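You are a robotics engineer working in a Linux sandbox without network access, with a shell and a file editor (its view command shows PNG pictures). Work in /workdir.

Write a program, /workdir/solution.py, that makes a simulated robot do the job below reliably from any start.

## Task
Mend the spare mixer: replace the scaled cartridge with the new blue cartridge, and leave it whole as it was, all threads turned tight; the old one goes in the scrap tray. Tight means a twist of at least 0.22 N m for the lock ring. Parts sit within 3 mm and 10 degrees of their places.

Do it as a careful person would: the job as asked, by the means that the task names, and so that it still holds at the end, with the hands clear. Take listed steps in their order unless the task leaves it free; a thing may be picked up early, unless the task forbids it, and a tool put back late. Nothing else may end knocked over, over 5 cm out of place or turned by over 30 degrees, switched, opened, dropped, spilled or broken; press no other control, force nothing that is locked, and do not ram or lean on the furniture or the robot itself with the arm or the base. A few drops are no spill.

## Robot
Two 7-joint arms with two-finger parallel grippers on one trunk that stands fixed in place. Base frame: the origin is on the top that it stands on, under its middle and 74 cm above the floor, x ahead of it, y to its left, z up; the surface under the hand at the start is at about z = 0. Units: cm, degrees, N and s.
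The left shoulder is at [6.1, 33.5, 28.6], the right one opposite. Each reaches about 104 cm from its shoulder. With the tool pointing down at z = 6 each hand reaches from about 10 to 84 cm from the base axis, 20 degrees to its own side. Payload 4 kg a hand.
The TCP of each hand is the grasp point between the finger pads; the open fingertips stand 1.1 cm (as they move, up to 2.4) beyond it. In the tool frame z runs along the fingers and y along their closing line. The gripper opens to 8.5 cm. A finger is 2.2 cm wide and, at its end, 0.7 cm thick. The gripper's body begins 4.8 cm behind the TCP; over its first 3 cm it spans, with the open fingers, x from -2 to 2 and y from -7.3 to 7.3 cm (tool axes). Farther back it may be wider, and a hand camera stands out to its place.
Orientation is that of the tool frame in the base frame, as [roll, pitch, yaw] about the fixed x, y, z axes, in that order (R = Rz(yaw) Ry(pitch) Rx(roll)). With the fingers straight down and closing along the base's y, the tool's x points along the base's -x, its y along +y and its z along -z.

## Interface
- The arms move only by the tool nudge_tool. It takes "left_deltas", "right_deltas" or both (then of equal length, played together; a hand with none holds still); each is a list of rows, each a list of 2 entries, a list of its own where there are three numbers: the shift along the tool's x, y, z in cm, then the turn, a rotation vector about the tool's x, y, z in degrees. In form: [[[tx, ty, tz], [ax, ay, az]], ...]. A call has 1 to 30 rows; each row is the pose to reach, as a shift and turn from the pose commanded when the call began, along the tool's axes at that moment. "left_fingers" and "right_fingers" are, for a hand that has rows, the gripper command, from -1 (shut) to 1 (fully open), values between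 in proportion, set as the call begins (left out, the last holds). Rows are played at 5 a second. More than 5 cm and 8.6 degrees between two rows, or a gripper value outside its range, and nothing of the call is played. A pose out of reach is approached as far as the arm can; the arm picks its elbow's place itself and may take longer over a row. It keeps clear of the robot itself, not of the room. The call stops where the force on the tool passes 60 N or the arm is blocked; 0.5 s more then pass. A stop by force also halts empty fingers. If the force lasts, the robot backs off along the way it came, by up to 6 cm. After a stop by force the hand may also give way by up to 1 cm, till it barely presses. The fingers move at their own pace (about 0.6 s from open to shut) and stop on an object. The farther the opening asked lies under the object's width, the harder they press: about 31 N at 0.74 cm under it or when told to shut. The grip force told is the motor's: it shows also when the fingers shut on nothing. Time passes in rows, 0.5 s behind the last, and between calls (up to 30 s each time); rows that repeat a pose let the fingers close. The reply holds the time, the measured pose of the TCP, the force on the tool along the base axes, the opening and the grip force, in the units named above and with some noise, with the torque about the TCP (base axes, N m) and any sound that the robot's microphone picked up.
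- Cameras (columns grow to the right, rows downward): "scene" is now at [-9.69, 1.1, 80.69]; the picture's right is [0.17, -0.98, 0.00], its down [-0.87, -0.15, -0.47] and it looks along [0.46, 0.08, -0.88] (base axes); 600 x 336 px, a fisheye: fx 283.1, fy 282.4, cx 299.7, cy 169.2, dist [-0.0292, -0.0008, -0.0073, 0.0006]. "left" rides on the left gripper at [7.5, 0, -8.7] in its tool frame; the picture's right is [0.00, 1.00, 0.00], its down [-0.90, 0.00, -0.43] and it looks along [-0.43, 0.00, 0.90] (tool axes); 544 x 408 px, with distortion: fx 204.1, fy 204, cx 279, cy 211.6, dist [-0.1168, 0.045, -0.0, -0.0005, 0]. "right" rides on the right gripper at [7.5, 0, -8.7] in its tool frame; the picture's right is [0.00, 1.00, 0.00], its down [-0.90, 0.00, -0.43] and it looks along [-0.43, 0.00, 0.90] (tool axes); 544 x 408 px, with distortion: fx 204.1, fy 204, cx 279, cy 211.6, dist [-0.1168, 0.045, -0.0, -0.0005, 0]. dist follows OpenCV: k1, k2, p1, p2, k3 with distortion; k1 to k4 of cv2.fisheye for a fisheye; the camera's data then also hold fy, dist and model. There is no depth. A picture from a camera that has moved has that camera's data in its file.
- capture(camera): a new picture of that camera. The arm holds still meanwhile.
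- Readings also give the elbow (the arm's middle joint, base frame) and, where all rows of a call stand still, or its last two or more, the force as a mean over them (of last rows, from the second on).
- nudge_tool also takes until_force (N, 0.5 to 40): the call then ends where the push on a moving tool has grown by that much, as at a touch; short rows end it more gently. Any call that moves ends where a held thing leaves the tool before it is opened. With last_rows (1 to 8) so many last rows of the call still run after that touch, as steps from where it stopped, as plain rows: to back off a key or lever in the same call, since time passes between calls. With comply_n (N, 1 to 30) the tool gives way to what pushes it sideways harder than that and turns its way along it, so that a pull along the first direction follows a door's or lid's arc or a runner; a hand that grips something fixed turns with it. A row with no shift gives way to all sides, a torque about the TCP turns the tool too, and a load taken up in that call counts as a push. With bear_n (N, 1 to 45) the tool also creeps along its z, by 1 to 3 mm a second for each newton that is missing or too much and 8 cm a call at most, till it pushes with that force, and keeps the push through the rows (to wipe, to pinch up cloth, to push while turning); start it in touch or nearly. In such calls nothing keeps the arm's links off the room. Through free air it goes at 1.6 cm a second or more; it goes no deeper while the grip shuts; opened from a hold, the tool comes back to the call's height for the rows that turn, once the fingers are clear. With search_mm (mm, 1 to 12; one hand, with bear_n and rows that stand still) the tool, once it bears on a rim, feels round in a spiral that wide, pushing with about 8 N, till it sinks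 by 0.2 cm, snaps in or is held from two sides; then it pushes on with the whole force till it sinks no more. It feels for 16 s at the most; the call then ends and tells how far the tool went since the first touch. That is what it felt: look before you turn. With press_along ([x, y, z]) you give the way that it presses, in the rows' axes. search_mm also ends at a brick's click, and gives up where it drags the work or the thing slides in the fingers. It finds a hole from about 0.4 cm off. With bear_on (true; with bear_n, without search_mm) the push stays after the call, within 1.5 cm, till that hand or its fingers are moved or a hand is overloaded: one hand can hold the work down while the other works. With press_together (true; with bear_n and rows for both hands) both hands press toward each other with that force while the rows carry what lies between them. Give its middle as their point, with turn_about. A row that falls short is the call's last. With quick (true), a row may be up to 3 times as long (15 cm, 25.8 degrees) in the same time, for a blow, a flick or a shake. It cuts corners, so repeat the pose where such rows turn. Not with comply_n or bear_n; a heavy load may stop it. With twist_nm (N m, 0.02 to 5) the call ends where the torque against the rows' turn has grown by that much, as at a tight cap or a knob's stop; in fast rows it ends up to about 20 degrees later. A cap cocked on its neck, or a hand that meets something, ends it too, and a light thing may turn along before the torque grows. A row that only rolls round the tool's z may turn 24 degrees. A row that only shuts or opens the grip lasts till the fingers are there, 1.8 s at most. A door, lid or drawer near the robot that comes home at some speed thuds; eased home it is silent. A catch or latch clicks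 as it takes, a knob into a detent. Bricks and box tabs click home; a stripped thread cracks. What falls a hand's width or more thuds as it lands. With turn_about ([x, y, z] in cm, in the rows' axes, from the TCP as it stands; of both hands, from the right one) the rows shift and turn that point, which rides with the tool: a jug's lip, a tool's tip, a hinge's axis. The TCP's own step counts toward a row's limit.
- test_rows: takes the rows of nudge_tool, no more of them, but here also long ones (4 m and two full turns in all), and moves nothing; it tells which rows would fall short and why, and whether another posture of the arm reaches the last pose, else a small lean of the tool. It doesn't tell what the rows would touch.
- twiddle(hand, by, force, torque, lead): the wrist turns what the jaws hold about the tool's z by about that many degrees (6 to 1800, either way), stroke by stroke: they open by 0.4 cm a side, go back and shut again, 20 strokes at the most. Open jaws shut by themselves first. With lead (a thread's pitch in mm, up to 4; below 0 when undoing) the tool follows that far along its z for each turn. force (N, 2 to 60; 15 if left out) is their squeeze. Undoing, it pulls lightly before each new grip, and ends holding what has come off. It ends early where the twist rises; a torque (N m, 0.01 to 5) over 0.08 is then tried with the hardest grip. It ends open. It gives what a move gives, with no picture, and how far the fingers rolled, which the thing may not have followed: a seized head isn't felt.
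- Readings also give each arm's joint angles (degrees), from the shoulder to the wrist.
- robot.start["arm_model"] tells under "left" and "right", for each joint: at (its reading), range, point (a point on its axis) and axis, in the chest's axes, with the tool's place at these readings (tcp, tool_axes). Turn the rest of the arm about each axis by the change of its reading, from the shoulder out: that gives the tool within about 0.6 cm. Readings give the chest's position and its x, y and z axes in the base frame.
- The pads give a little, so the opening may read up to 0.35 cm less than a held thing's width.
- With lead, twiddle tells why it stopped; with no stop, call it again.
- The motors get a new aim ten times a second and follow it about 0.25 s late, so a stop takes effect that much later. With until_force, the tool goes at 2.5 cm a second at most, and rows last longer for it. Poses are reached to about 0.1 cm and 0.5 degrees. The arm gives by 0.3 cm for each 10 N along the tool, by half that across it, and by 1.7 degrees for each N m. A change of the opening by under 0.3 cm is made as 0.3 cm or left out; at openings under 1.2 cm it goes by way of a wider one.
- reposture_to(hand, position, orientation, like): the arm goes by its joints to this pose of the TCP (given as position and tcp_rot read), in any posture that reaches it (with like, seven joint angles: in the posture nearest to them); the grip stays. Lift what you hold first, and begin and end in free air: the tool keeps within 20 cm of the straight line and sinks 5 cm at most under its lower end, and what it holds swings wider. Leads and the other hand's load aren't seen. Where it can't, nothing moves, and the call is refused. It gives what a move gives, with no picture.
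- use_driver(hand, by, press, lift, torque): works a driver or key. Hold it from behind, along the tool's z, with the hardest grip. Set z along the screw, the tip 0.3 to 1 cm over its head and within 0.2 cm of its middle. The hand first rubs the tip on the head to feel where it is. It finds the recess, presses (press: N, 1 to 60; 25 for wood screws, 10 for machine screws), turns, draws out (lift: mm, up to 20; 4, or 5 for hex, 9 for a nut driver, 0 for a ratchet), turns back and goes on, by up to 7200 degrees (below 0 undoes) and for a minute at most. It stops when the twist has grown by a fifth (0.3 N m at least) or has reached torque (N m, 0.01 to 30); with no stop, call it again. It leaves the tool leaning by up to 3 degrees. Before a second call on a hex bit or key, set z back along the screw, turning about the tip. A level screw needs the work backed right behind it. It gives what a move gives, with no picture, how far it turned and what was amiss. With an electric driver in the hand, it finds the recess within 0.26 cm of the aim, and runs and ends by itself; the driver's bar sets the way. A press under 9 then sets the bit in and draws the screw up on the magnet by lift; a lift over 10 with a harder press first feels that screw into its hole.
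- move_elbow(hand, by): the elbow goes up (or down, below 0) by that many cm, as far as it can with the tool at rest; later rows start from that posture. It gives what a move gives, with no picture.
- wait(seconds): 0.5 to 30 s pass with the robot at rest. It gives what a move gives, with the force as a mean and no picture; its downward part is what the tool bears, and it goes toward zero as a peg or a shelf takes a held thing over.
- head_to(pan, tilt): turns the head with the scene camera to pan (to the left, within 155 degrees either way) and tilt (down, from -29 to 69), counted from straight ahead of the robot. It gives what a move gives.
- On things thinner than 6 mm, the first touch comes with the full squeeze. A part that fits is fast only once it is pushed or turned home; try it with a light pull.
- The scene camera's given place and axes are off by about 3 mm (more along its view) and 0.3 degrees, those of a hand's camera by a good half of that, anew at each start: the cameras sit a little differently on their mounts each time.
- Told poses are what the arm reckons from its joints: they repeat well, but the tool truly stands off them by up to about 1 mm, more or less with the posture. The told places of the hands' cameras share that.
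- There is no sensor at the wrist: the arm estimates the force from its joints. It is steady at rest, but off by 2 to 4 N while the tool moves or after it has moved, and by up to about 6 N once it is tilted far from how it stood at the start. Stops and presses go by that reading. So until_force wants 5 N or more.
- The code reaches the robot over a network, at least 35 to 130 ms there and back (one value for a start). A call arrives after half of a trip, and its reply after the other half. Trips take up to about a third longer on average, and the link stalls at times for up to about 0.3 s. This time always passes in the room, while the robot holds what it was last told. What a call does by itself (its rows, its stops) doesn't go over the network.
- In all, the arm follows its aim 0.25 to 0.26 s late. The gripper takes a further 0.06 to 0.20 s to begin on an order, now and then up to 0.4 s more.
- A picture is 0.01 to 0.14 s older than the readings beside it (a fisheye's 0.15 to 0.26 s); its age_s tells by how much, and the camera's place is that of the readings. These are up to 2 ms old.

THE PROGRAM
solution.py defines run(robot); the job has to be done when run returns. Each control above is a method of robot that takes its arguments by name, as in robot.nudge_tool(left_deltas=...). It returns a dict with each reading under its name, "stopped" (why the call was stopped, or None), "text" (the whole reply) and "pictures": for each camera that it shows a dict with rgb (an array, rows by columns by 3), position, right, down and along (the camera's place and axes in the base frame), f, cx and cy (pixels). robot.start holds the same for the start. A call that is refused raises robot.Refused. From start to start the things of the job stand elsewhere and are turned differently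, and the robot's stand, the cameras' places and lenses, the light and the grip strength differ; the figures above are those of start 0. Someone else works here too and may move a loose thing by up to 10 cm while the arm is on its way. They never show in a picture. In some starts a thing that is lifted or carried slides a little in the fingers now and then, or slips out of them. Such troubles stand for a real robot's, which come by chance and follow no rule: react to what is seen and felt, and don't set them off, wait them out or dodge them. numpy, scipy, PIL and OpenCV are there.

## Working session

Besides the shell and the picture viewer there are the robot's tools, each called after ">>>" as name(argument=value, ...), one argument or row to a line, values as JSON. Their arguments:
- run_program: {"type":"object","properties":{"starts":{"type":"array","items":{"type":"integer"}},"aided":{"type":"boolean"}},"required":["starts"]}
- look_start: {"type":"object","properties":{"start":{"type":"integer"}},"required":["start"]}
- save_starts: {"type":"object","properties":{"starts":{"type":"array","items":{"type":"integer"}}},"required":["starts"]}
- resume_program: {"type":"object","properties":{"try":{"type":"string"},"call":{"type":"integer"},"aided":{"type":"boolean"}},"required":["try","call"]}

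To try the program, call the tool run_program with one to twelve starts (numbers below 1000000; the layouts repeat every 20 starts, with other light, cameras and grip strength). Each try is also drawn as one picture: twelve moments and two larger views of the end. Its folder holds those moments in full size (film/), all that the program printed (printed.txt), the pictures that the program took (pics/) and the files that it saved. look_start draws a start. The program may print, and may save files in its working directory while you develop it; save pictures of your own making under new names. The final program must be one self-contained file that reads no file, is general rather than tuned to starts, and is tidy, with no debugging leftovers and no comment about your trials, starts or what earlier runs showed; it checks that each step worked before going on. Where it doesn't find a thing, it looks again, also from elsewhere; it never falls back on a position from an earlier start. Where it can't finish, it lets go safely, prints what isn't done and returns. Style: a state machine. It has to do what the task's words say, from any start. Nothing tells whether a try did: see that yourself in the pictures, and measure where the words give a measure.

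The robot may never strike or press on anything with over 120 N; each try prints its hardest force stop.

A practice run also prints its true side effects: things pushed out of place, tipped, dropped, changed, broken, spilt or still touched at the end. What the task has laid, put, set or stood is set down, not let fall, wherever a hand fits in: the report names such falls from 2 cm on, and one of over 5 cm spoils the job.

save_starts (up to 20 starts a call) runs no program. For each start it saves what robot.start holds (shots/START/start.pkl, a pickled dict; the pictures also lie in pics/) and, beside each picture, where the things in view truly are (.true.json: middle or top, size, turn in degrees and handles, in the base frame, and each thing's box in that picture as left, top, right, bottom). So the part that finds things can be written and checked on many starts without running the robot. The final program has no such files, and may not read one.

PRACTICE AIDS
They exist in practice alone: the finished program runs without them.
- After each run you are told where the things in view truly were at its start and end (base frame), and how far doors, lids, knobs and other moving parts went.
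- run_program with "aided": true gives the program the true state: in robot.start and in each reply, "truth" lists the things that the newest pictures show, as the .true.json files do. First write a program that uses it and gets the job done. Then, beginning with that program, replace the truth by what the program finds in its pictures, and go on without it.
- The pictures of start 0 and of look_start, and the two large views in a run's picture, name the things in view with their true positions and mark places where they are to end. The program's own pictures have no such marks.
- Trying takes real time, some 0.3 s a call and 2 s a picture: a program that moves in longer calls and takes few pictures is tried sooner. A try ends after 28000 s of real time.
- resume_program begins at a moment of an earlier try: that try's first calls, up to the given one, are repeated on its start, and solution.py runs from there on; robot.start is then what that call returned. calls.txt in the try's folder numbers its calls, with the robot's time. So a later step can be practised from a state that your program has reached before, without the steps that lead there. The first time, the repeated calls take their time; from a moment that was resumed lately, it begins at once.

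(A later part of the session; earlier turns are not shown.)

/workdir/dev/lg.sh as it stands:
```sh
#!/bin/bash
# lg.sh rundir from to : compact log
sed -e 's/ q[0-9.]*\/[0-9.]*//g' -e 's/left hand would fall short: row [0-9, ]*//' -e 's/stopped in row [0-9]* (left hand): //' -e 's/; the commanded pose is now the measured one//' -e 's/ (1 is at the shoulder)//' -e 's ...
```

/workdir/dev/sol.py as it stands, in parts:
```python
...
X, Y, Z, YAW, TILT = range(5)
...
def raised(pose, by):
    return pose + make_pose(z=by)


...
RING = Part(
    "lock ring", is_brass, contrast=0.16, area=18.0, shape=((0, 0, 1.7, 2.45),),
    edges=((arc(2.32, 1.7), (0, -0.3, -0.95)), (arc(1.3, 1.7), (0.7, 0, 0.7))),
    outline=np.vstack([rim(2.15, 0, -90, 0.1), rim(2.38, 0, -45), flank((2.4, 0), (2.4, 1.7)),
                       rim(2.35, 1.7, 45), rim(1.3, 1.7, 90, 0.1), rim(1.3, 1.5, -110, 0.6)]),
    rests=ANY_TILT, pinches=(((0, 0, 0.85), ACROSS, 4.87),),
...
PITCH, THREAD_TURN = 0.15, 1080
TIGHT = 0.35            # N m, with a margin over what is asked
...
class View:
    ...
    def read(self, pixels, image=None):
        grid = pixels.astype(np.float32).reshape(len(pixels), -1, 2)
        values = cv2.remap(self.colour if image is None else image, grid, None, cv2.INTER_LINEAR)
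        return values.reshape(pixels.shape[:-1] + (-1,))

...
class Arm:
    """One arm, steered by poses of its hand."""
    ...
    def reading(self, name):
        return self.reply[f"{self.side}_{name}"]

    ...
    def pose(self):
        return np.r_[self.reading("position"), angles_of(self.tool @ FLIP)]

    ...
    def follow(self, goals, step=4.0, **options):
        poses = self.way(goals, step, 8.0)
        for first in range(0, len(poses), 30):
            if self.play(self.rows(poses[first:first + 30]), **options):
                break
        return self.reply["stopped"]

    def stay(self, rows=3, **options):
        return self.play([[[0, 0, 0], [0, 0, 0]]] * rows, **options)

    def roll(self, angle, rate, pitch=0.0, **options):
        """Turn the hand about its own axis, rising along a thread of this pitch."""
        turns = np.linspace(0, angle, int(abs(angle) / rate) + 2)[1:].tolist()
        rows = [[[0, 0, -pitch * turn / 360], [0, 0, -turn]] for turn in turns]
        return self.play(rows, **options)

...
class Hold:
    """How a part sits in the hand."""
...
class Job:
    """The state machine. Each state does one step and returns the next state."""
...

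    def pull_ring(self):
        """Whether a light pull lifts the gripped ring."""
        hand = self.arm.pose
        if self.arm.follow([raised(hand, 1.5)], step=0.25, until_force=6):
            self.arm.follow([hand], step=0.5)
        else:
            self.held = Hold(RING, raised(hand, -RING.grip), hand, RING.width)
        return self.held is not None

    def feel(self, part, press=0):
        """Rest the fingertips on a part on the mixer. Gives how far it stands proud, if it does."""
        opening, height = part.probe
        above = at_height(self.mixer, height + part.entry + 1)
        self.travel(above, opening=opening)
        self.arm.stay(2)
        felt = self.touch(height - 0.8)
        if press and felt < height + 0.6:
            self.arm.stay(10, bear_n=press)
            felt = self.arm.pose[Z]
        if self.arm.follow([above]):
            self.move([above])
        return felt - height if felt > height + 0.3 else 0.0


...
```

```bash
cd /workdir; dev/lg.sh 077_start3366 20 45 170; cat > dev/probe_ring.py <<'E'


def run(robot):
    arm = Arm(robot, "left")
    def say(tag):
        t = {x['name']: x for x in arm.reply.get('truth') or []}
        r, m = t.get('lock ring', {}), t.get('spare mixer', {})
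        print(tag, np.round(arm.pose[:4], 2), 'op', arm.opening, 'grip', arm.reading('grip_force'), 'T', arm.reading('ft_torque'), 'ring', r.get('centre'), r.get('yaw'), 'mixer', m.get('yaw'), str(arm.reply.get('stopped'))[:25], arm.reply.get('heard'))
    say('start')
    arm.roll(20, 10); say('20')
    arm.roll(255 - arm.pose[YAW], 15, PITCH, twist_nm=TIGHT); say('stroke')
    arm.stay(); say('stay')
E
cat dev/sol.py dev/probe_ring.py > solution.py; sed -n 64,72p runs/076_start3366/calls.txt
```

```text
 heard 67.7 pop
 grab dome cover [30.04 -1.45 16.34 88.7 -0.3 -0.1 ] [ 0.01 0. -2.47] 5.52
PUT_AWAY call 46 t 67.7 dome cover
 touch 3.56 lowest 0.0 true-believed [-0.04 -0. -0.04 0.7 -0.1 ] off axis 
 release [ 20.93 -17.21 8.02 89.3 0.2 -0.2 ]
INSPECT call 53 t 83.0 lock ring
 look_into_mixer [30.1 -1.48 0. 89.18 0. 0. ] lock ring err [-0. -0.01] -0.8 tilt 0
UNSCREW call 57 t 87.2 lock ring
 touch 18.18 lowest 17.3
 feel lock ring 0.0
 roll 20 yaw 34.7 z 16.35 T 0.02 F [1.6, 0.3, 0.0] False -70.0
 roll 220 yaw 255.1 z 16.47 T -0.04 F [-0.8, 0.6, -1.2] False 151.0
 roll -240 yaw 14.7 z 16.47 T 0.19 F [-0.1, -1.0, -2.3] False 151.0
 roll 240 yaw 255.2 z 16.57 T 0.0 F [2.8, 0.4, -1.5] False 32.0
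 roll -240 yaw 14.9 z 16.6 T 0.11 F [1.3, 3.0, -0.7] False 32.0
 roll 240 yaw 254.9 z 16.74 T 0.12 F [-0.4, 1.8, -2.8] False -89.0
 roll -240 yaw 15.0 z 16.68 T 0.09 F [0.5, 0.6, -2.0] False -89.0
 roll 240 yaw 255.1 z 16.8 T 0.19 F [0.6, 1.8, -2.4] False 152.0
 roll -240 yaw 14.6 z 16.85 T 0.06 F [-0.9, 1.4, -2.9] False 152.0
 roll 240 yaw 255.2 z 16.86 T 0.07 F [0.0, 0.9, -2.2] False 32.0
 !! MOVED 163.9 lock ring [30.1, -1.5, 15.4] 32.0 -> [30.2, -1.6, 16.9] 32.0 0
PUT_AWAY call 93 t 163.9 lock ring
 touch 3.33 lowest 0.0 true-believed [ 0.03 -0.03 -0.03 -38.2 -0.5 ] off axis 
 release [ 37.88 17.45 7.85 269.2 0.5 -0. ]
INSPECT call 100 t 179.8 blue cartridge
 look_into_mixer [30.11 -1.46 0. 90.34 0. 0. ] scaled cartridge err [0.01 0.01] 0.3 tilt 0
64 97.0 s nudge_tool
65 98.2 s nudge_tool
66 101.4 s nudge_tool
67 104.1 s nudge_tool
68 105.7 s nudge_tool
69 106.9 s nudge_tool
70 110.7 s nudge_tool
71 112.0 s nudge_tool
72 115.8 s nudge_tool
```

>>> resume_program(
  try="076_start3366",
  call=68,
  aided=true,
)

```text
start 3366: the program ran to its end; ended at 112 s after 3 calls; force stops 0; side effects: mixer ring is still touched; picture: runs/078_start3366/film.png
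truly, at the start (base frame, cm): blue cartridge middle [28.0, 23.4, 4.4], turned 165.0 degrees; dome cover middle [30.1, -1.5, 15.3], turned -90.0 degrees; mixer handle middle [30.1, 1.9, 18.5], turned -90.0 degrees; mixer scrap top [34.6, -19.5, 1.4], turned -90.0 degrees; mixer leaflet middle [55.7, -32.7, 13.3], turned -87.0 degrees; spare mixer middle [30.1, 3.4, 8.1], turned -90.0 degrees; scrap tray middle [34.6, -19.5, 2.3], turned -90.0 degrees; mixer parts board middle [28.6, 1.0, 0.5], turned -90.0 degrees; tidy parts board middle [54.1, -14.0, 78.7], turned -90.0 degrees; tidy tray middle [51.6, -14.0, 78.2], turned -90.0 degrees
truly, at the end (base frame, cm): blue cartridge middle [27.9, 23.5, 4.4], turned 165.0 degrees; lock ring middle [30.1, -1.5, 15.0], turned 151.0 degrees; dome cover middle [20.8, -17.1, 2.5], turned -90.0 degrees; mixer handle middle [20.0, -7.4, 2.5], turned -90.0 degrees; mixer scrap top [34.6, -19.5, 1.4], turned -90.0 degrees; spare mixer middle [30.1, 3.4, 8.1], turned -90.0 degrees; mixer parts board middle [28.6, 1.0, 0.5], turned -90.0 degrees; scrap tray middle [34.6, -19.5, 2.3], turned -90.0 degrees; mixer leaflet middle [55.7, -32.7, 13.3], turned -87.0 degrees
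start [30.08 -1.48 16.37 14.9 ] op 4.84 grip 32.3 T [-0.11, 0.29, 0.04] ring None None mixer -90.0 None None
20 [30.09 -1.5  16.38 34.7 ] op 4.84 grip 32.5 T [-0.07, 0.22, 0.16] ring None None mixer -90.0 None None
stroke [ 30.1   -1.4   16.47 255.4 ] op 4.84 grip 32.4 T [-0.08, 0.29, 0.14] ring None None mixer -90.0 None None
stay [ 30.1   -1.4   16.47 255.2 ] op 4.84 grip 32.4 T [-0.22, 0.22, 0.08] ring None None mixer -90.0 None None
```

```bash
cd /workdir; cat > dev/probe_ring.py <<'E'


def run(robot):
    arm = Arm(robot, "left")
    def say(tag):
        t = {x['name']: x for x in arm.reply.get('truth') or []}
        r, m = t.get('lock ring', {}), t.get('spare mixer', {})
        print(tag, np.round(arm.pose[:4], 2), 'op', arm.opening, 'F', arm.reading('wrist_force'), 'T', arm.reading('ft_torque'), 'ring', r.get('centre'), r.get('yaw'), r.get('tilt'), 'mixer', m.get('yaw'), str(arm.reply.get('stopped'))[:40], arm.reply.get('heard'))
    say('start')
    hand = arm.pose
    arm.follow([raised(hand, 1.5)], step=0.25, until_force=6); say('pull')
    arm.stay(); say('stay')
    arm.follow([raised(hand, 1.5)], step=0.25, until_force=6); say('pull2')
    arm.stay(); say('stay')
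E
cat dev/sol.py dev/probe_ring.py > solution.py; sed -n 84,99p runs/076_start3366/calls.txt | tr '\n' ';'
```

```text
84 148.0 s nudge_tool;85 151.8 s nudge_tool;86 153.2 s nudge_tool;87 157.3 s nudge_tool;88 159.8 s nudge_tool;89 161.4 s nudge_tool;90 163.9 s nudge_tool;91 167.7 s nudge_tool;92 168.7 s nudge_tool;93 170.3 s nudge_tool;94 171.3 s nudge_tool;95 172.4 s nudge_tool;96 173.3 s nudge_tool;97 174.4 s nudge_tool;98 175.5 s nudge_tool;99 176.5 s nudge_tool;
```

>>> resume_program(
  try="076_start3366",
  call=87,
  aided=true,
)

```text
start 3366: the program ran to its end; ended at 163 s after 4 calls; force stops 0; side effects: mixer ring is still touched; picture: runs/079_start3366/film.png
truly, at the start (base frame, cm): blue cartridge middle [28.0, 23.4, 4.4], turned 165.0 degrees; dome cover middle [30.1, -1.5, 15.3], turned -90.0 degrees; mixer handle middle [30.1, 1.9, 18.5], turned -90.0 degrees; mixer scrap top [34.6, -19.5, 1.4], turned -90.0 degrees; mixer leaflet middle [55.7, -32.7, 13.3], turned -87.0 degrees; spare mixer middle [30.1, 3.4, 8.1], turned -90.0 degrees; scrap tray middle [34.6, -19.5, 2.3], turned -90.0 degrees; mixer parts board middle [28.6, 1.0, 0.5], turned -90.0 degrees; tidy parts board middle [54.1, -14.0, 78.7], turned -90.0 degrees; tidy tray middle [51.6, -14.0, 78.2], turned -90.0 degrees
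truly, at the end (base frame, cm): blue cartridge middle [27.9, 23.5, 4.4], turned 165.0 degrees; lock ring middle [30.0, -1.6, 17.0], turned 33.0 degrees; dome cover middle [20.8, -17.1, 2.5], turned -90.0 degrees; mixer handle middle [20.0, -7.4, 2.5], turned -90.0 degrees; scaled cartridge middle [30.1, -1.7, 15.2], turned -90.0 degrees; mixer scrap top [34.6, -19.5, 1.4], turned -90.0 degrees; spare mixer middle [30.1, 3.4, 8.1], turned -90.0 degrees; mixer parts board middle [28.6, 1.0, 0.5], turned -90.0 degrees; scrap tray middle [34.6, -19.5, 2.3], turned -90.0 degrees; mixer leaflet middle [55.7, -32.7, 13.3], turned -87.0 degrees
start [ 30.08  -1.44  16.87 255.4 ] op 4.88 F [1.3, 3.1, -1.5] T [0.18, -0.1, 0.14] ring [30.1, -1.5, 15.4] 33.0 0 mixer -90.0 None None
pull [ 30.04  -1.46  18.32 254.9 ] op 4.88 F [1.2, 2.3, -1.5] T [-0.23, 0.06, 0.09] ring [30.0, -1.6, 16.9] 33.0 0 mixer -90.0 None None
stay [ 30.04  -1.45  18.3  254.9 ] op 4.88 F [1.3, 2.3, -1.5] T [-0.25, 0.07, 0.09] ring [30.0, -1.6, 16.9] 33.0 0 mixer -90.0 None None
pull2 [ 30.04  -1.48  18.4  255.4 ] op 4.88 F [-0.6, 1.2, -1.7] T [-0.11, -0.13, 0.1] ring [30.0, -1.6, 17.0] 33.0 0 mixer -90.0 None None
stay [ 30.04  -1.47  18.39 255.4 ] op 4.88 F [-0.5, 1.1, -1.7] T [-0.12, -0.13, 0.11] ring [30.0, -1.6, 17.0] 33.0 0 mixer -90.0 None None
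```

```bash
cd /workdir; cat > dev/probe_ring.py <<'E'


def run(robot):
    arm = Arm(robot, "left")
    def say(tag):
        t = {x['name']: x for x in arm.reply.get('truth') or []}
        r, m = t.get('lock ring', {}), t.get('spare mixer', {})
        print(tag, np.round(arm.pose[:4], 2), 'op', arm.opening, 'F', arm.reading('wrist_force'), 'T', arm.reading('ft_torque'), 'ring', r.get('centre'), r.get('yaw'), r.get('tilt'), 'mixer', m.get('yaw'), str(arm.reply.get('stopped'))[:90], arm.reply.get('heard'))
    say('start')
    arm.stay(); say('stay')
E
cat dev/sol.py dev/probe_ring.py > solution.py
```

```text
(no output)
```

>>> resume_program(
  try="076_start3366",
  call=88,
  aided=true,
)

```text
start 3366: the program ran to its end; ended at 161 s after 1 calls; force stops 0; side effects: mixer ring is still touched; picture: runs/080_start3366/film.png
truly, at the start (base frame, cm): blue cartridge middle [28.0, 23.4, 4.4], turned 165.0 degrees; dome cover middle [30.1, -1.5, 15.3], turned -90.0 degrees; mixer handle middle [30.1, 1.9, 18.5], turned -90.0 degrees; mixer scrap top [34.6, -19.5, 1.4], turned -90.0 degrees; mixer leaflet middle [55.7, -32.7, 13.3], turned -87.0 degrees; spare mixer middle [30.1, 3.4, 8.1], turned -90.0 degrees; scrap tray middle [34.6, -19.5, 2.3], turned -90.0 degrees; mixer parts board middle [28.6, 1.0, 0.5], turned -90.0 degrees; tidy parts board middle [54.1, -14.0, 78.7], turned -90.0 degrees; tidy tray middle [51.6, -14.0, 78.2], turned -90.0 degrees
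truly, at the end (base frame, cm): blue cartridge middle [27.9, 23.5, 4.4], turned 165.0 degrees; lock ring middle [30.0, -1.6, 16.9], turned 33.0 degrees; dome cover middle [20.8, -17.1, 2.5], turned -90.0 degrees; mixer handle middle [20.0, -7.4, 2.5], turned -90.0 degrees; scaled cartridge middle [30.1, -1.7, 15.2], turned -90.0 degrees; mixer scrap top [34.6, -19.5, 1.4], turned -90.0 degrees; spare mixer middle [30.1, 3.4, 8.1], turned -90.0 degrees; mixer parts board middle [28.6, 1.0, 0.5], turned -90.0 degrees; scrap tray middle [34.6, -19.5, 2.3], turned -90.0 degrees; mixer leaflet middle [55.7, -32.7, 13.3], turned -87.0 degrees
start [ 30.04  -1.51  18.34 254.9 ] op 4.88 F [0.3, 2.4, -2.5] T [-0.25, -0.11, 0.12] ring [30.0, -1.6, 16.9] 33.0 0 mixer -90.0 None None
stay [ 30.03  -1.5   18.32 254.9 ] op 4.88 F [0.3, 2.5, -2.5] T [-0.26, -0.1, 0.13] ring [30.0, -1.6, 16.9] 33.0 0 mixer -90.0 None None
```

>>> resume_program(
  try="076_start3366",
  call=90,
  aided=true,
)

```text
start 3366: the program ran to its end; ended at 164 s after 1 calls; force stops 0; side effects: none; picture: runs/081_start3366/film.png
truly, at the start (base frame, cm): blue cartridge middle [28.0, 23.4, 4.4], turned 165.0 degrees; dome cover middle [30.1, -1.5, 15.3], turned -90.0 degrees; mixer handle middle [30.1, 1.9, 18.5], turned -90.0 degrees; mixer scrap top [34.6, -19.5, 1.4], turned -90.0 degrees; mixer leaflet middle [55.7, -32.7, 13.3], turned -87.0 degrees; spare mixer middle [30.1, 3.4, 8.1], turned -90.0 degrees; scrap tray middle [34.6, -19.5, 2.3], turned -90.0 degrees; mixer parts board middle [28.6, 1.0, 0.5], turned -90.0 degrees; tidy parts board middle [54.1, -14.0, 78.7], turned -90.0 degrees; tidy tray middle [51.6, -14.0, 78.2], turned -90.0 degrees
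truly, at the end (base frame, cm): blue cartridge middle [27.9, 23.5, 4.4], turned 165.0 degrees; lock ring middle [30.1, -1.5, 15.4], turned 33.0 degrees; dome cover middle [20.8, -17.1, 2.5], turned -90.0 degrees; mixer handle middle [20.0, -7.4, 2.5], turned -90.0 degrees; scaled cartridge middle [30.1, -1.7, 15.2], turned -90.0 degrees; mixer scrap top [34.6, -19.5, 1.4], turned -90.0 degrees; spare mixer middle [30.1, 3.4, 8.1], turned -90.0 degrees; mixer parts board middle [28.6, 1.0, 0.5], turned -90.0 degrees; scrap tray middle [34.6, -19.5, 2.3], turned -90.0 degrees; mixer leaflet middle [55.7, -32.7, 13.3], turned -87.0 degrees
start [ 30.11  -1.39  16.83 255.8 ] op 6.4 F [1.9, 0.9, -0.6] T [-0.11, 0.22, 0.15] ring [30.1, -1.5, 15.4] 33.0 0 mixer -90.0 None None
stay [ 30.11  -1.39  16.84 255.8 ] op 6.4 F [1.9, 1.0, -0.6] T [-0.12, 0.19, 0.15] ring [30.1, -1.5, 15.4] 33.0 0 mixer -90.0 None None
```

>>> resume_program(
  try="076_start3366",
  call=94,
  aided=true,
)

```text
start 3366: the program ran to its end; ended at 172 s after 1 calls; force stops 0; side effects: mixer ring is still touched; picture: runs/082_start3366/film.png
truly, at the start (base frame, cm): blue cartridge middle [28.0, 23.4, 4.4], turned 165.0 degrees; dome cover middle [30.1, -1.5, 15.3], turned -90.0 degrees; mixer handle middle [30.1, 1.9, 18.5], turned -90.0 degrees; mixer scrap top [34.6, -19.5, 1.4], turned -90.0 degrees; mixer leaflet middle [55.7, -32.7, 13.3], turned -87.0 degrees; spare mixer middle [30.1, 3.4, 8.1], turned -90.0 degrees; scrap tray middle [34.6, -19.5, 2.3], turned -90.0 degrees; mixer parts board middle [28.6, 1.0, 0.5], turned -90.0 degrees; tidy parts board middle [54.1, -14.0, 78.7], turned -90.0 degrees; tidy tray middle [51.6, -14.0, 78.2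], turned -90.0 degrees
truly, at the end (base frame, cm): blue cartridge middle [27.9, 23.5, 4.4], turned 165.0 degrees; lock ring middle [30.1, -1.4, 15.4], turned 23.0 degrees; dome cover middle [20.8, -17.0, 2.5], turned -90.0 degrees; mixer handle middle [20.0, -7.4, 2.5], turned -90.0 degrees; scaled cartridge middle [30.1, -1.6, 15.2], turned -89.0 degrees; mixer scrap top [34.6, -19.5, 1.4], turned -90.0 degrees; spare mixer middle [30.0, 3.4, 8.1], turned -89.0 degrees; mixer parts board middle [28.6, 1.0, 0.5], turned -90.0 degrees; scrap tray middle [34.6, -19.5, 2.3], turned -90.0 degrees; mixer leaflet middle [55.7, -32.7, 13.3], turned -87.0 degrees
start [30.   -1.47 16.66 25.2 ] op 4.88 F [-0.6, 0.6, -1.3] T [-0.13, 0.03, 0.12] ring [30.1, -1.4, 15.4] 23.0 0 mixer -89.0 stopped in row 3 (left hand): the torque grew by the amount asked; the commanded pose is n None
stay [30.01 -1.47 16.66 25.2 ] op 4.88 F [-0.9, 2.5, -1.3] T [-0.07, 0.05, 0.17] ring [30.1, -1.4, 15.4] 23.0 0 mixer -89.0 None None
```

```bash
cd /workdir; sed -n 100,140p runs/076_start3366/calls.txt | awk '{printf "%s:%s:%s ", $1,$2,substr($4,1,4)} END{print ""}' | fold -w 220; cat > dev/probe_ring.py <<'E'


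def run(robot):
    arm = Arm(robot, "left")
    def say(tag):
        t = {x['name']: x for x in arm.reply.get('truth') or []}
        r, m = t.get('lock ring', {}), t.get('spare mixer', {})
        print(tag, arm.reply['time'], np.round(arm.pose[:4], 2), 'op', arm.opening, 'F', arm.reading('wrist_force'), 'T', arm.reading('ft_torque'), 'ring', r.get('centre'), r.get('yaw'), r.get('tilt'), 'mixer', m.get('yaw'), str(arm.reply.get('stopped'))[:90], arm.reply.get('heard'))
    say('start')
    hand = arm.pose
    arm.follow([raised(hand, 1.5)], step=0.25, until_force=6); say('pull')
    arm.stay(); say('stay')
    arm.follow([hand], step=0.5); say('back')
    for k in range(3):
        arm.roll(60, 15, PITCH, twist_nm=TIGHT); say('roll')
    arm.follow([raised(arm.pose, 1.5)], step=0.25, until_force=6); say('pull')
    arm.stay(); say('stay')
E
cat dev/sol.py dev/probe_ring.py > solution.py
```

```text
100:177.5:nudg 101:178.7:nudg 102:179.6:nudg 103:180.8:nudg 104:182.4:nudg 105:183.7:nudg 106:185.1:nudg 107:186.2:nudg 108:187.8:nudg 109:190.4:move 110:193.5:repo 111:193.5:test 112:196.5:nudg 113:196.6:capt 114:198.8:
nudg 115:199.8:nudg 116:203.8:nudg 117:204.9:nudg 118:205.9:nudg 119:209.3:nudg 120:211.9:nudg 121:213.8:nudg 122:215.0:nudg 123:215.9:nudg 124:217.0:nudg 125:218.0:nudg 126:219.0:nudg 127:220.0:nudg 128:221.2:nudg 129:2
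22.1:nudg 130:225.9:nudg 131:227.5:nudg 132:228.7:nudg 133:230.5:nudg 134:234.3:nudg 135:235.3:nudg 136:236.2:nudg 137:237.2:nudg 138:238.8:nudg 139:242.7:nudg 140:244.9:nudg 
```

>>> resume_program(
  try="076_start3366",
  call=93,
  aided=true,
)

```text
start 3366: the program ran to its end; ended at 181 s after 8 calls; force stops 0; side effects: mixer ring is still touched; picture: runs/083_start3366/film.png
truly, at the start (base frame, cm): blue cartridge middle [28.0, 23.4, 4.4], turned 165.0 degrees; dome cover middle [30.1, -1.5, 15.3], turned -90.0 degrees; mixer handle middle [30.1, 1.9, 18.5], turned -90.0 degrees; mixer scrap top [34.6, -19.5, 1.4], turned -90.0 degrees; mixer leaflet middle [55.7, -32.7, 13.3], turned -87.0 degrees; spare mixer middle [30.1, 3.4, 8.1], turned -90.0 degrees; scrap tray middle [34.6, -19.5, 2.3], turned -90.0 degrees; mixer parts board middle [28.6, 1.0, 0.5], turned -90.0 degrees; tidy parts board middle [54.1, -14.0, 78.7], turned -90.0 degrees; tidy tray middle [51.6, -14.0, 78.2], turned -90.0 degrees
truly, at the end (base frame, cm): blue cartridge middle [27.9, 23.5, 4.4], turned 165.0 degrees; lock ring middle [30.0, -1.5, 16.9], turned -147.0 degrees; dome cover middle [20.8, -17.1, 2.5], turned -90.0 degrees; mixer handle middle [20.0, -7.4, 2.5], turned -90.0 degrees; scaled cartridge middle [30.1, -1.6, 15.2], turned -90.0 degrees; mixer scrap top [34.6, -19.5, 1.4], turned -90.0 degrees; spare mixer middle [30.1, 3.4, 8.1], turned -90.0 degrees; mixer parts board middle [28.6, 1.0, 0.5], turned -90.0 degrees; scrap tray middle [34.6, -19.5, 2.3], turned -90.0 degrees; mixer leaflet middle [55.7, -32.7, 13.3], turned -87.0 degrees
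start 169.2 [30.12 -1.46 16.74 15.4 ] op 4.88 F [2.1, -4.3, -3.0] T [0.25, 0.29, 0.12] ring [30.1, -1.5, 15.4] 33.0 0 mixer -90.0 None None
pull 170.4 [30.12 -1.43 16.74 15.4 ] op 4.88 F [0.3, 1.4, -2.3] T [-0.1, 0.1, 0.18] ring [30.1, -1.5, 15.4] 33.0 0 mixer -90.0 stopped in row 3 (left hand): the force on the tool changed by as much as was asked; the c None
stay 171.5 [30.12 -1.45 16.74 15.4 ] op 4.88 F [0.3, 1.4, -2.3] T [-0.08, 0.12, 0.17] ring [30.1, -1.5, 15.4] 33.0 0 mixer -90.0 None None
back 172.5 [30.12 -1.45 16.74 15.4 ] op 4.88 F [0.2, 1.4, -2.3] T [-0.1, 0.11, 0.18] ring [30.1, -1.5, 15.4] 33.0 0 mixer -90.0 None None
roll 174.0 [30.11 -1.48 16.75 75.6 ] op 4.88 F [1.3, 1.2, -2.7] T [-0.28, 0.19, 0.21] ring [30.1, -1.5, 15.4] 94.0 0 mixer -90.0 None None
roll 176.4 [ 30.13  -1.46  16.75 135.3 ] op 4.88 F [0.3, 1.4, -3.8] T [-0.25, 0.0, 0.07] ring [30.1, -1.5, 15.4] 153.0 0 mixer -90.0 None None
roll 178.1 [ 30.13  -1.42  16.77 195.7 ] op 4.88 F [2.0, 1.4, -1.4] T [-0.17, 0.34, 0.1] ring [30.1, -1.5, 15.4] -146.0 0 mixer -90.0 None None
pull 180.2 [ 30.1   -1.46  18.27 195.5 ] op 4.88 F [2.0, 1.4, -2.7] T [-0.15, 0.29, 0.03] ring [30.0, -1.5, 16.9] -147.0 0 mixer -90.0 None None
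stay 181.4 [ 30.09  -1.44  18.25 195.5 ] op 4.88 F [2.0, 1.5, -2.7] T [-0.16, 0.31, 0.04] ring [30.0, -1.5, 16.9] -147.0 0 mixer -90.0 None None
```

```bash
cd /workdir; cat > dev/probe_ring.py <<'E'


def run(robot):
    arm = Arm(robot, "left")
    def say(tag):
        t = {x['name']: x for x in arm.reply.get('truth') or []}
        r, m = t.get('lock ring', {}), t.get('spare mixer', {})
        print(tag, arm.reply['time'], np.round(arm.pose[:4], 2), 'F', arm.reading('wrist_force'), 'ring', r.get('centre'), 'mixer', m.get('centre'), m.get('tilt'), str(arm.reply.get('stopped'))[:18])
    say('start')
    hand = arm.pose
    for k in range(4):
        arm.follow([raised(hand, 1.5)], step=0.25, until_force=6); say('pull')
        arm.follow([hand], step=0.5)
    for k in range(3):
        arm.follow([raised(hand, 1.5)], step=0.25, until_force=6); say('pull on')
    arm.follow([hand], step=0.5); say('back')
E
cat dev/sol.py dev/probe_ring.py > solution.py
```

```text
(no output)
```

>>> resume_program(
  try="076_start3366",
  call=83,
  aided=true,
)

```text
start 3366: the program ran to its end; ended at 159 s after 12 calls; force stops 0; side effects: mixer ring is still touched; picture: runs/084_start3366/film.png
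truly, at the start (base frame, cm): blue cartridge middle [28.0, 23.4, 4.4], turned 165.0 degrees; dome cover middle [30.1, -1.5, 15.3], turned -90.0 degrees; mixer handle middle [30.1, 1.9, 18.5], turned -90.0 degrees; mixer scrap top [34.6, -19.5, 1.4], turned -90.0 degrees; mixer leaflet middle [55.7, -32.7, 13.3], turned -87.0 degrees; spare mixer middle [30.1, 3.4, 8.1], turned -90.0 degrees; scrap tray middle [34.6, -19.5, 2.3], turned -90.0 degrees; mixer parts board middle [28.6, 1.0, 0.5], turned -90.0 degrees; tidy parts board middle [54.1, -14.0, 78.7], turned -90.0 degrees; tidy tray middle [51.6, -14.0, 78.2], turned -90.0 degrees
truly, at the end (base frame, cm): blue cartridge middle [27.9, 23.4, 4.4], turned 165.0 degrees; lock ring middle [30.1, -1.5, 15.3], turned 153.0 degrees; dome cover middle [20.8, -17.1, 2.5], turned -90.0 degrees; mixer handle middle [20.0, -7.4, 2.5], turned -90.0 degrees; scaled cartridge middle [30.1, -1.7, 15.2], turned -90.0 degrees; mixer scrap top [34.6, -19.5, 1.4], turned -90.0 degrees; spare mixer middle [30.1, 3.3, 8.1], turned -90.0 degrees; mixer parts board middle [28.6, 1.0, 0.5], turned -90.0 degrees; scrap tray middle [34.6, -19.5, 2.3], turned -90.0 degrees; mixer leaflet middle [55.7, -32.7, 13.3], turned -87.0 degrees
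start 146.1 [ 30.1   -1.37  16.8  255.2 ] F [2.5, 3.6, -2.0] ring [30.1, -1.5, 15.3] mixer [30.1, 3.4, 8.1] 0 None
pull 147.2 [ 30.1   -1.37  16.8  255.6 ] F [1.4, 4.2, -4.0] ring [30.1, -1.5, 15.3] mixer [30.1, 3.4, 8.1] 0 stopped in row 3 (
pull 149.3 [ 30.1   -1.38  16.8  254.9 ] F [1.7, 4.0, -3.6] ring [30.1, -1.5, 15.3] mixer [30.1, 3.4, 8.1] 0 stopped in row 3 (
pull 151.3 [ 30.1   -1.38  16.81 255.3 ] F [0.5, 5.2, -3.3] ring [30.1, -1.5, 15.3] mixer [30.1, 3.4, 8.1] 0 stopped in row 2 (
pull 153.5 [ 30.07  -1.39  16.81 255.3 ] F [3.7, 5.4, -5.3] ring [30.1, -1.5, 15.3] mixer [30.1, 3.3, 8.1] 0 stopped in row 3 (
pull on 155.6 [ 30.07  -1.4   16.81 255.  ] F [1.5, 2.6, -3.0] ring [30.1, -1.5, 15.3] mixer [30.1, 3.3, 8.1] 0 stopped in row 3 (
pull on 156.6 [ 30.07  -1.4   16.81 254.6 ] F [2.3, 1.3, -2.6] ring [30.1, -1.5, 15.3] mixer [30.1, 3.3, 8.1] 0 stopped in row 2 (
pull on 157.7 [ 30.07  -1.4   16.81 254.6 ] F [3.5, 1.4, -3.9] ring [30.0, -1.5, 15.3] mixer [30.1, 3.3, 8.1] 0 stopped in row 3 (
back 158.7 [ 30.07  -1.4   16.81 255.7 ] F [2.0, 2.3, 0.7] ring [30.1, -1.5, 15.3] mixer [30.1, 3.3, 8.1] 0 None
```

```bash
cd /workdir; python3 - <<'E'
s=open('dev/sol.py').read()
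old=s[s.index('    def pull_ring(self):'):s.index('    def feel(self')]
new='''    def pull_ring(self):
        """Whether a light pull lifts the gripped ring. A push from the side may cut one short."""
        hand = self.arm.pose
        for _ in range(2):
            self.arm.follow([raised(hand, 1.5)], step=0.25, until_force=6)
            if self.arm.pose[Z] > hand[Z] + 0.7:
                self.held = Hold(RING, raised(hand, -RING.grip), hand, RING.width)
                return True
        self.arm.follow([hand], step=0.5)
        return False

'''
open('dev/sol.py','w').write(s.replace(old,new))
E
awk 'length>100{print FILENAME": "FNR}' dev/sol.py
cat > dev/probe_ring.py <<'E'


def run(robot):
    job = Job(robot); arm = job.arm
    play = arm.play
    def traced(*a, **k):
        r = play(*a, **k); print('  ', np.round(arm.pose[:4], 2), arm.reading('wrist_force'), str(r)[:18]); return r
    arm.play = traced
    print(np.round(arm.pose[:4], 2))
    print('lifted', job.pull_ring())
E
cat dev/sol.py dev/probe_ring.py > solution.py
```

```text
(no output)
```

>>> resume_program(
  try="076_start3366",
  call=93,
  aided=true,
)

```text
start 3366: the program ran to its end; ended at 173 s after 2 calls; force stops 0; side effects: mixer ring is still touched; picture: runs/085_start3366/film.png
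truly, at the start (base frame, cm): blue cartridge middle [28.0, 23.4, 4.4], turned 165.0 degrees; dome cover middle [30.1, -1.5, 15.3], turned -90.0 degrees; mixer handle middle [30.1, 1.9, 18.5], turned -90.0 degrees; mixer scrap top [34.6, -19.5, 1.4], turned -90.0 degrees; mixer leaflet middle [55.7, -32.7, 13.3], turned -87.0 degrees; spare mixer middle [30.1, 3.4, 8.1], turned -90.0 degrees; scrap tray middle [34.6, -19.5, 2.3], turned -90.0 degrees; mixer parts board middle [28.6, 1.0, 0.5], turned -90.0 degrees; tidy parts board middle [54.1, -14.0, 78.7], turned -90.0 degrees; tidy tray middle [51.6, -14.0, 78.2], turned -90.0 degrees
truly, at the end (base frame, cm): blue cartridge middle [27.9, 23.5, 4.4], turned 165.0 degrees; lock ring middle [30.1, -1.5, 16.9], turned 33.0 degrees; dome cover middle [20.8, -17.1, 2.5], turned -90.0 degrees; mixer handle middle [20.0, -7.4, 2.5], turned -90.0 degrees; scaled cartridge middle [30.1, -1.7, 15.2], turned -90.0 degrees; mixer scrap top [34.6, -19.5, 1.4], turned -90.0 degrees; spare mixer middle [30.1, 3.4, 8.1], turned -90.0 degrees; mixer parts board middle [28.6, 1.0, 0.5], turned -90.0 degrees; scrap tray middle [34.6, -19.5, 2.3], turned -90.0 degrees; mixer leaflet middle [55.7, -32.7, 13.3], turned -87.0 degrees
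[30.12 -1.46 16.74 15.4 ]
   [30.12 -1.43 16.74 15.4 ] [0.3, 1.4, -2.3] stopped in row 3 (
   [30.11 -1.44 18.23 15.4 ] [2.1, -0.5, -4.1] None
lifted True
```

>>> resume_program(
  try="076_start3366",
  call=83,
  aided=true,
)

```text
start 3366: the program ran to its end; ended at 149 s after 3 calls; force stops 0; side effects: mixer ring is still touched; picture: runs/086_start3366/film.png
truly, at the start (base frame, cm): blue cartridge middle [28.0, 23.4, 4.4], turned 165.0 degrees; dome cover middle [30.1, -1.5, 15.3], turned -90.0 degrees; mixer handle middle [30.1, 1.9, 18.5], turned -90.0 degrees; mixer scrap top [34.6, -19.5, 1.4], turned -90.0 degrees; mixer leaflet middle [55.7, -32.7, 13.3], turned -87.0 degrees; spare mixer middle [30.1, 3.4, 8.1], turned -90.0 degrees; scrap tray middle [34.6, -19.5, 2.3], turned -90.0 degrees; mixer parts board middle [28.6, 1.0, 0.5], turned -90.0 degrees; tidy parts board middle [54.1, -14.0, 78.7], turned -90.0 degrees; tidy tray middle [51.6, -14.0, 78.2], turned -90.0 degrees
truly, at the end (base frame, cm): blue cartridge middle [27.9, 23.5, 4.4], turned 165.0 degrees; lock ring middle [30.1, -1.5, 15.3], turned 152.0 degrees; dome cover middle [20.8, -17.1, 2.5], turned -90.0 degrees; mixer handle middle [20.0, -7.4, 2.5], turned -90.0 degrees; scaled cartridge middle [30.1, -1.6, 15.2], turned -90.0 degrees; mixer scrap top [34.6, -19.5, 1.4], turned -90.0 degrees; spare mixer middle [30.1, 3.4, 8.1], turned -90.0 degrees; mixer parts board middle [28.6, 1.0, 0.5], turned -90.0 degrees; scrap tray middle [34.6, -19.5, 2.3], turned -90.0 degrees; mixer leaflet middle [55.7, -32.7, 13.3], turned -87.0 degrees
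[ 30.1   -1.37  16.8  255.2 ]
   [ 30.1   -1.37  16.8  255.6 ] [1.4, 4.2, -4.0] stopped in row 3 (
   [ 30.1   -1.38  16.8  255.6 ] [0.1, 4.1, -1.5] stopped in row 3 (
   [ 30.1   -1.38  16.8  254.9 ] [2.7, 3.6, -3.5] None
lifted False
```

```bash
cd /workdir; cp dev/sol.py dev/sol_v13.py; cp dev/sol.py solution.py; diff solution.py dev/sol_v12.py; tail -4 solution.py
```

```text
1574c1574
<         """Whether a light pull lifts the gripped ring. A push from the side may cut one short."""
---
>         """Whether a light pull lifts the gripped ring."""
1576,1582c1576,1580
<         for _ in range(2):
<             self.arm.follow([raised(hand, 1.5)], step=0.25, until_force=6)
<             if self.arm.pose[Z] > hand[Z] + 0.7:
<                 self.held = Hold(RING, raised(hand, -RING.grip), hand, RING.width)
<                 return True
<         self.arm.follow([hand], step=0.5)
<         return False
---
>         if self.arm.follow([raised(hand, 1.5)], step=0.25, until_force=6):
>             self.arm.follow([hand], step=0.5)
>         else:
>             self.held = Hold(RING, raised(hand, -RING.grip), hand, RING.width)
>         return self.held is not None


def run(robot):
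    Job(robot).run()
```

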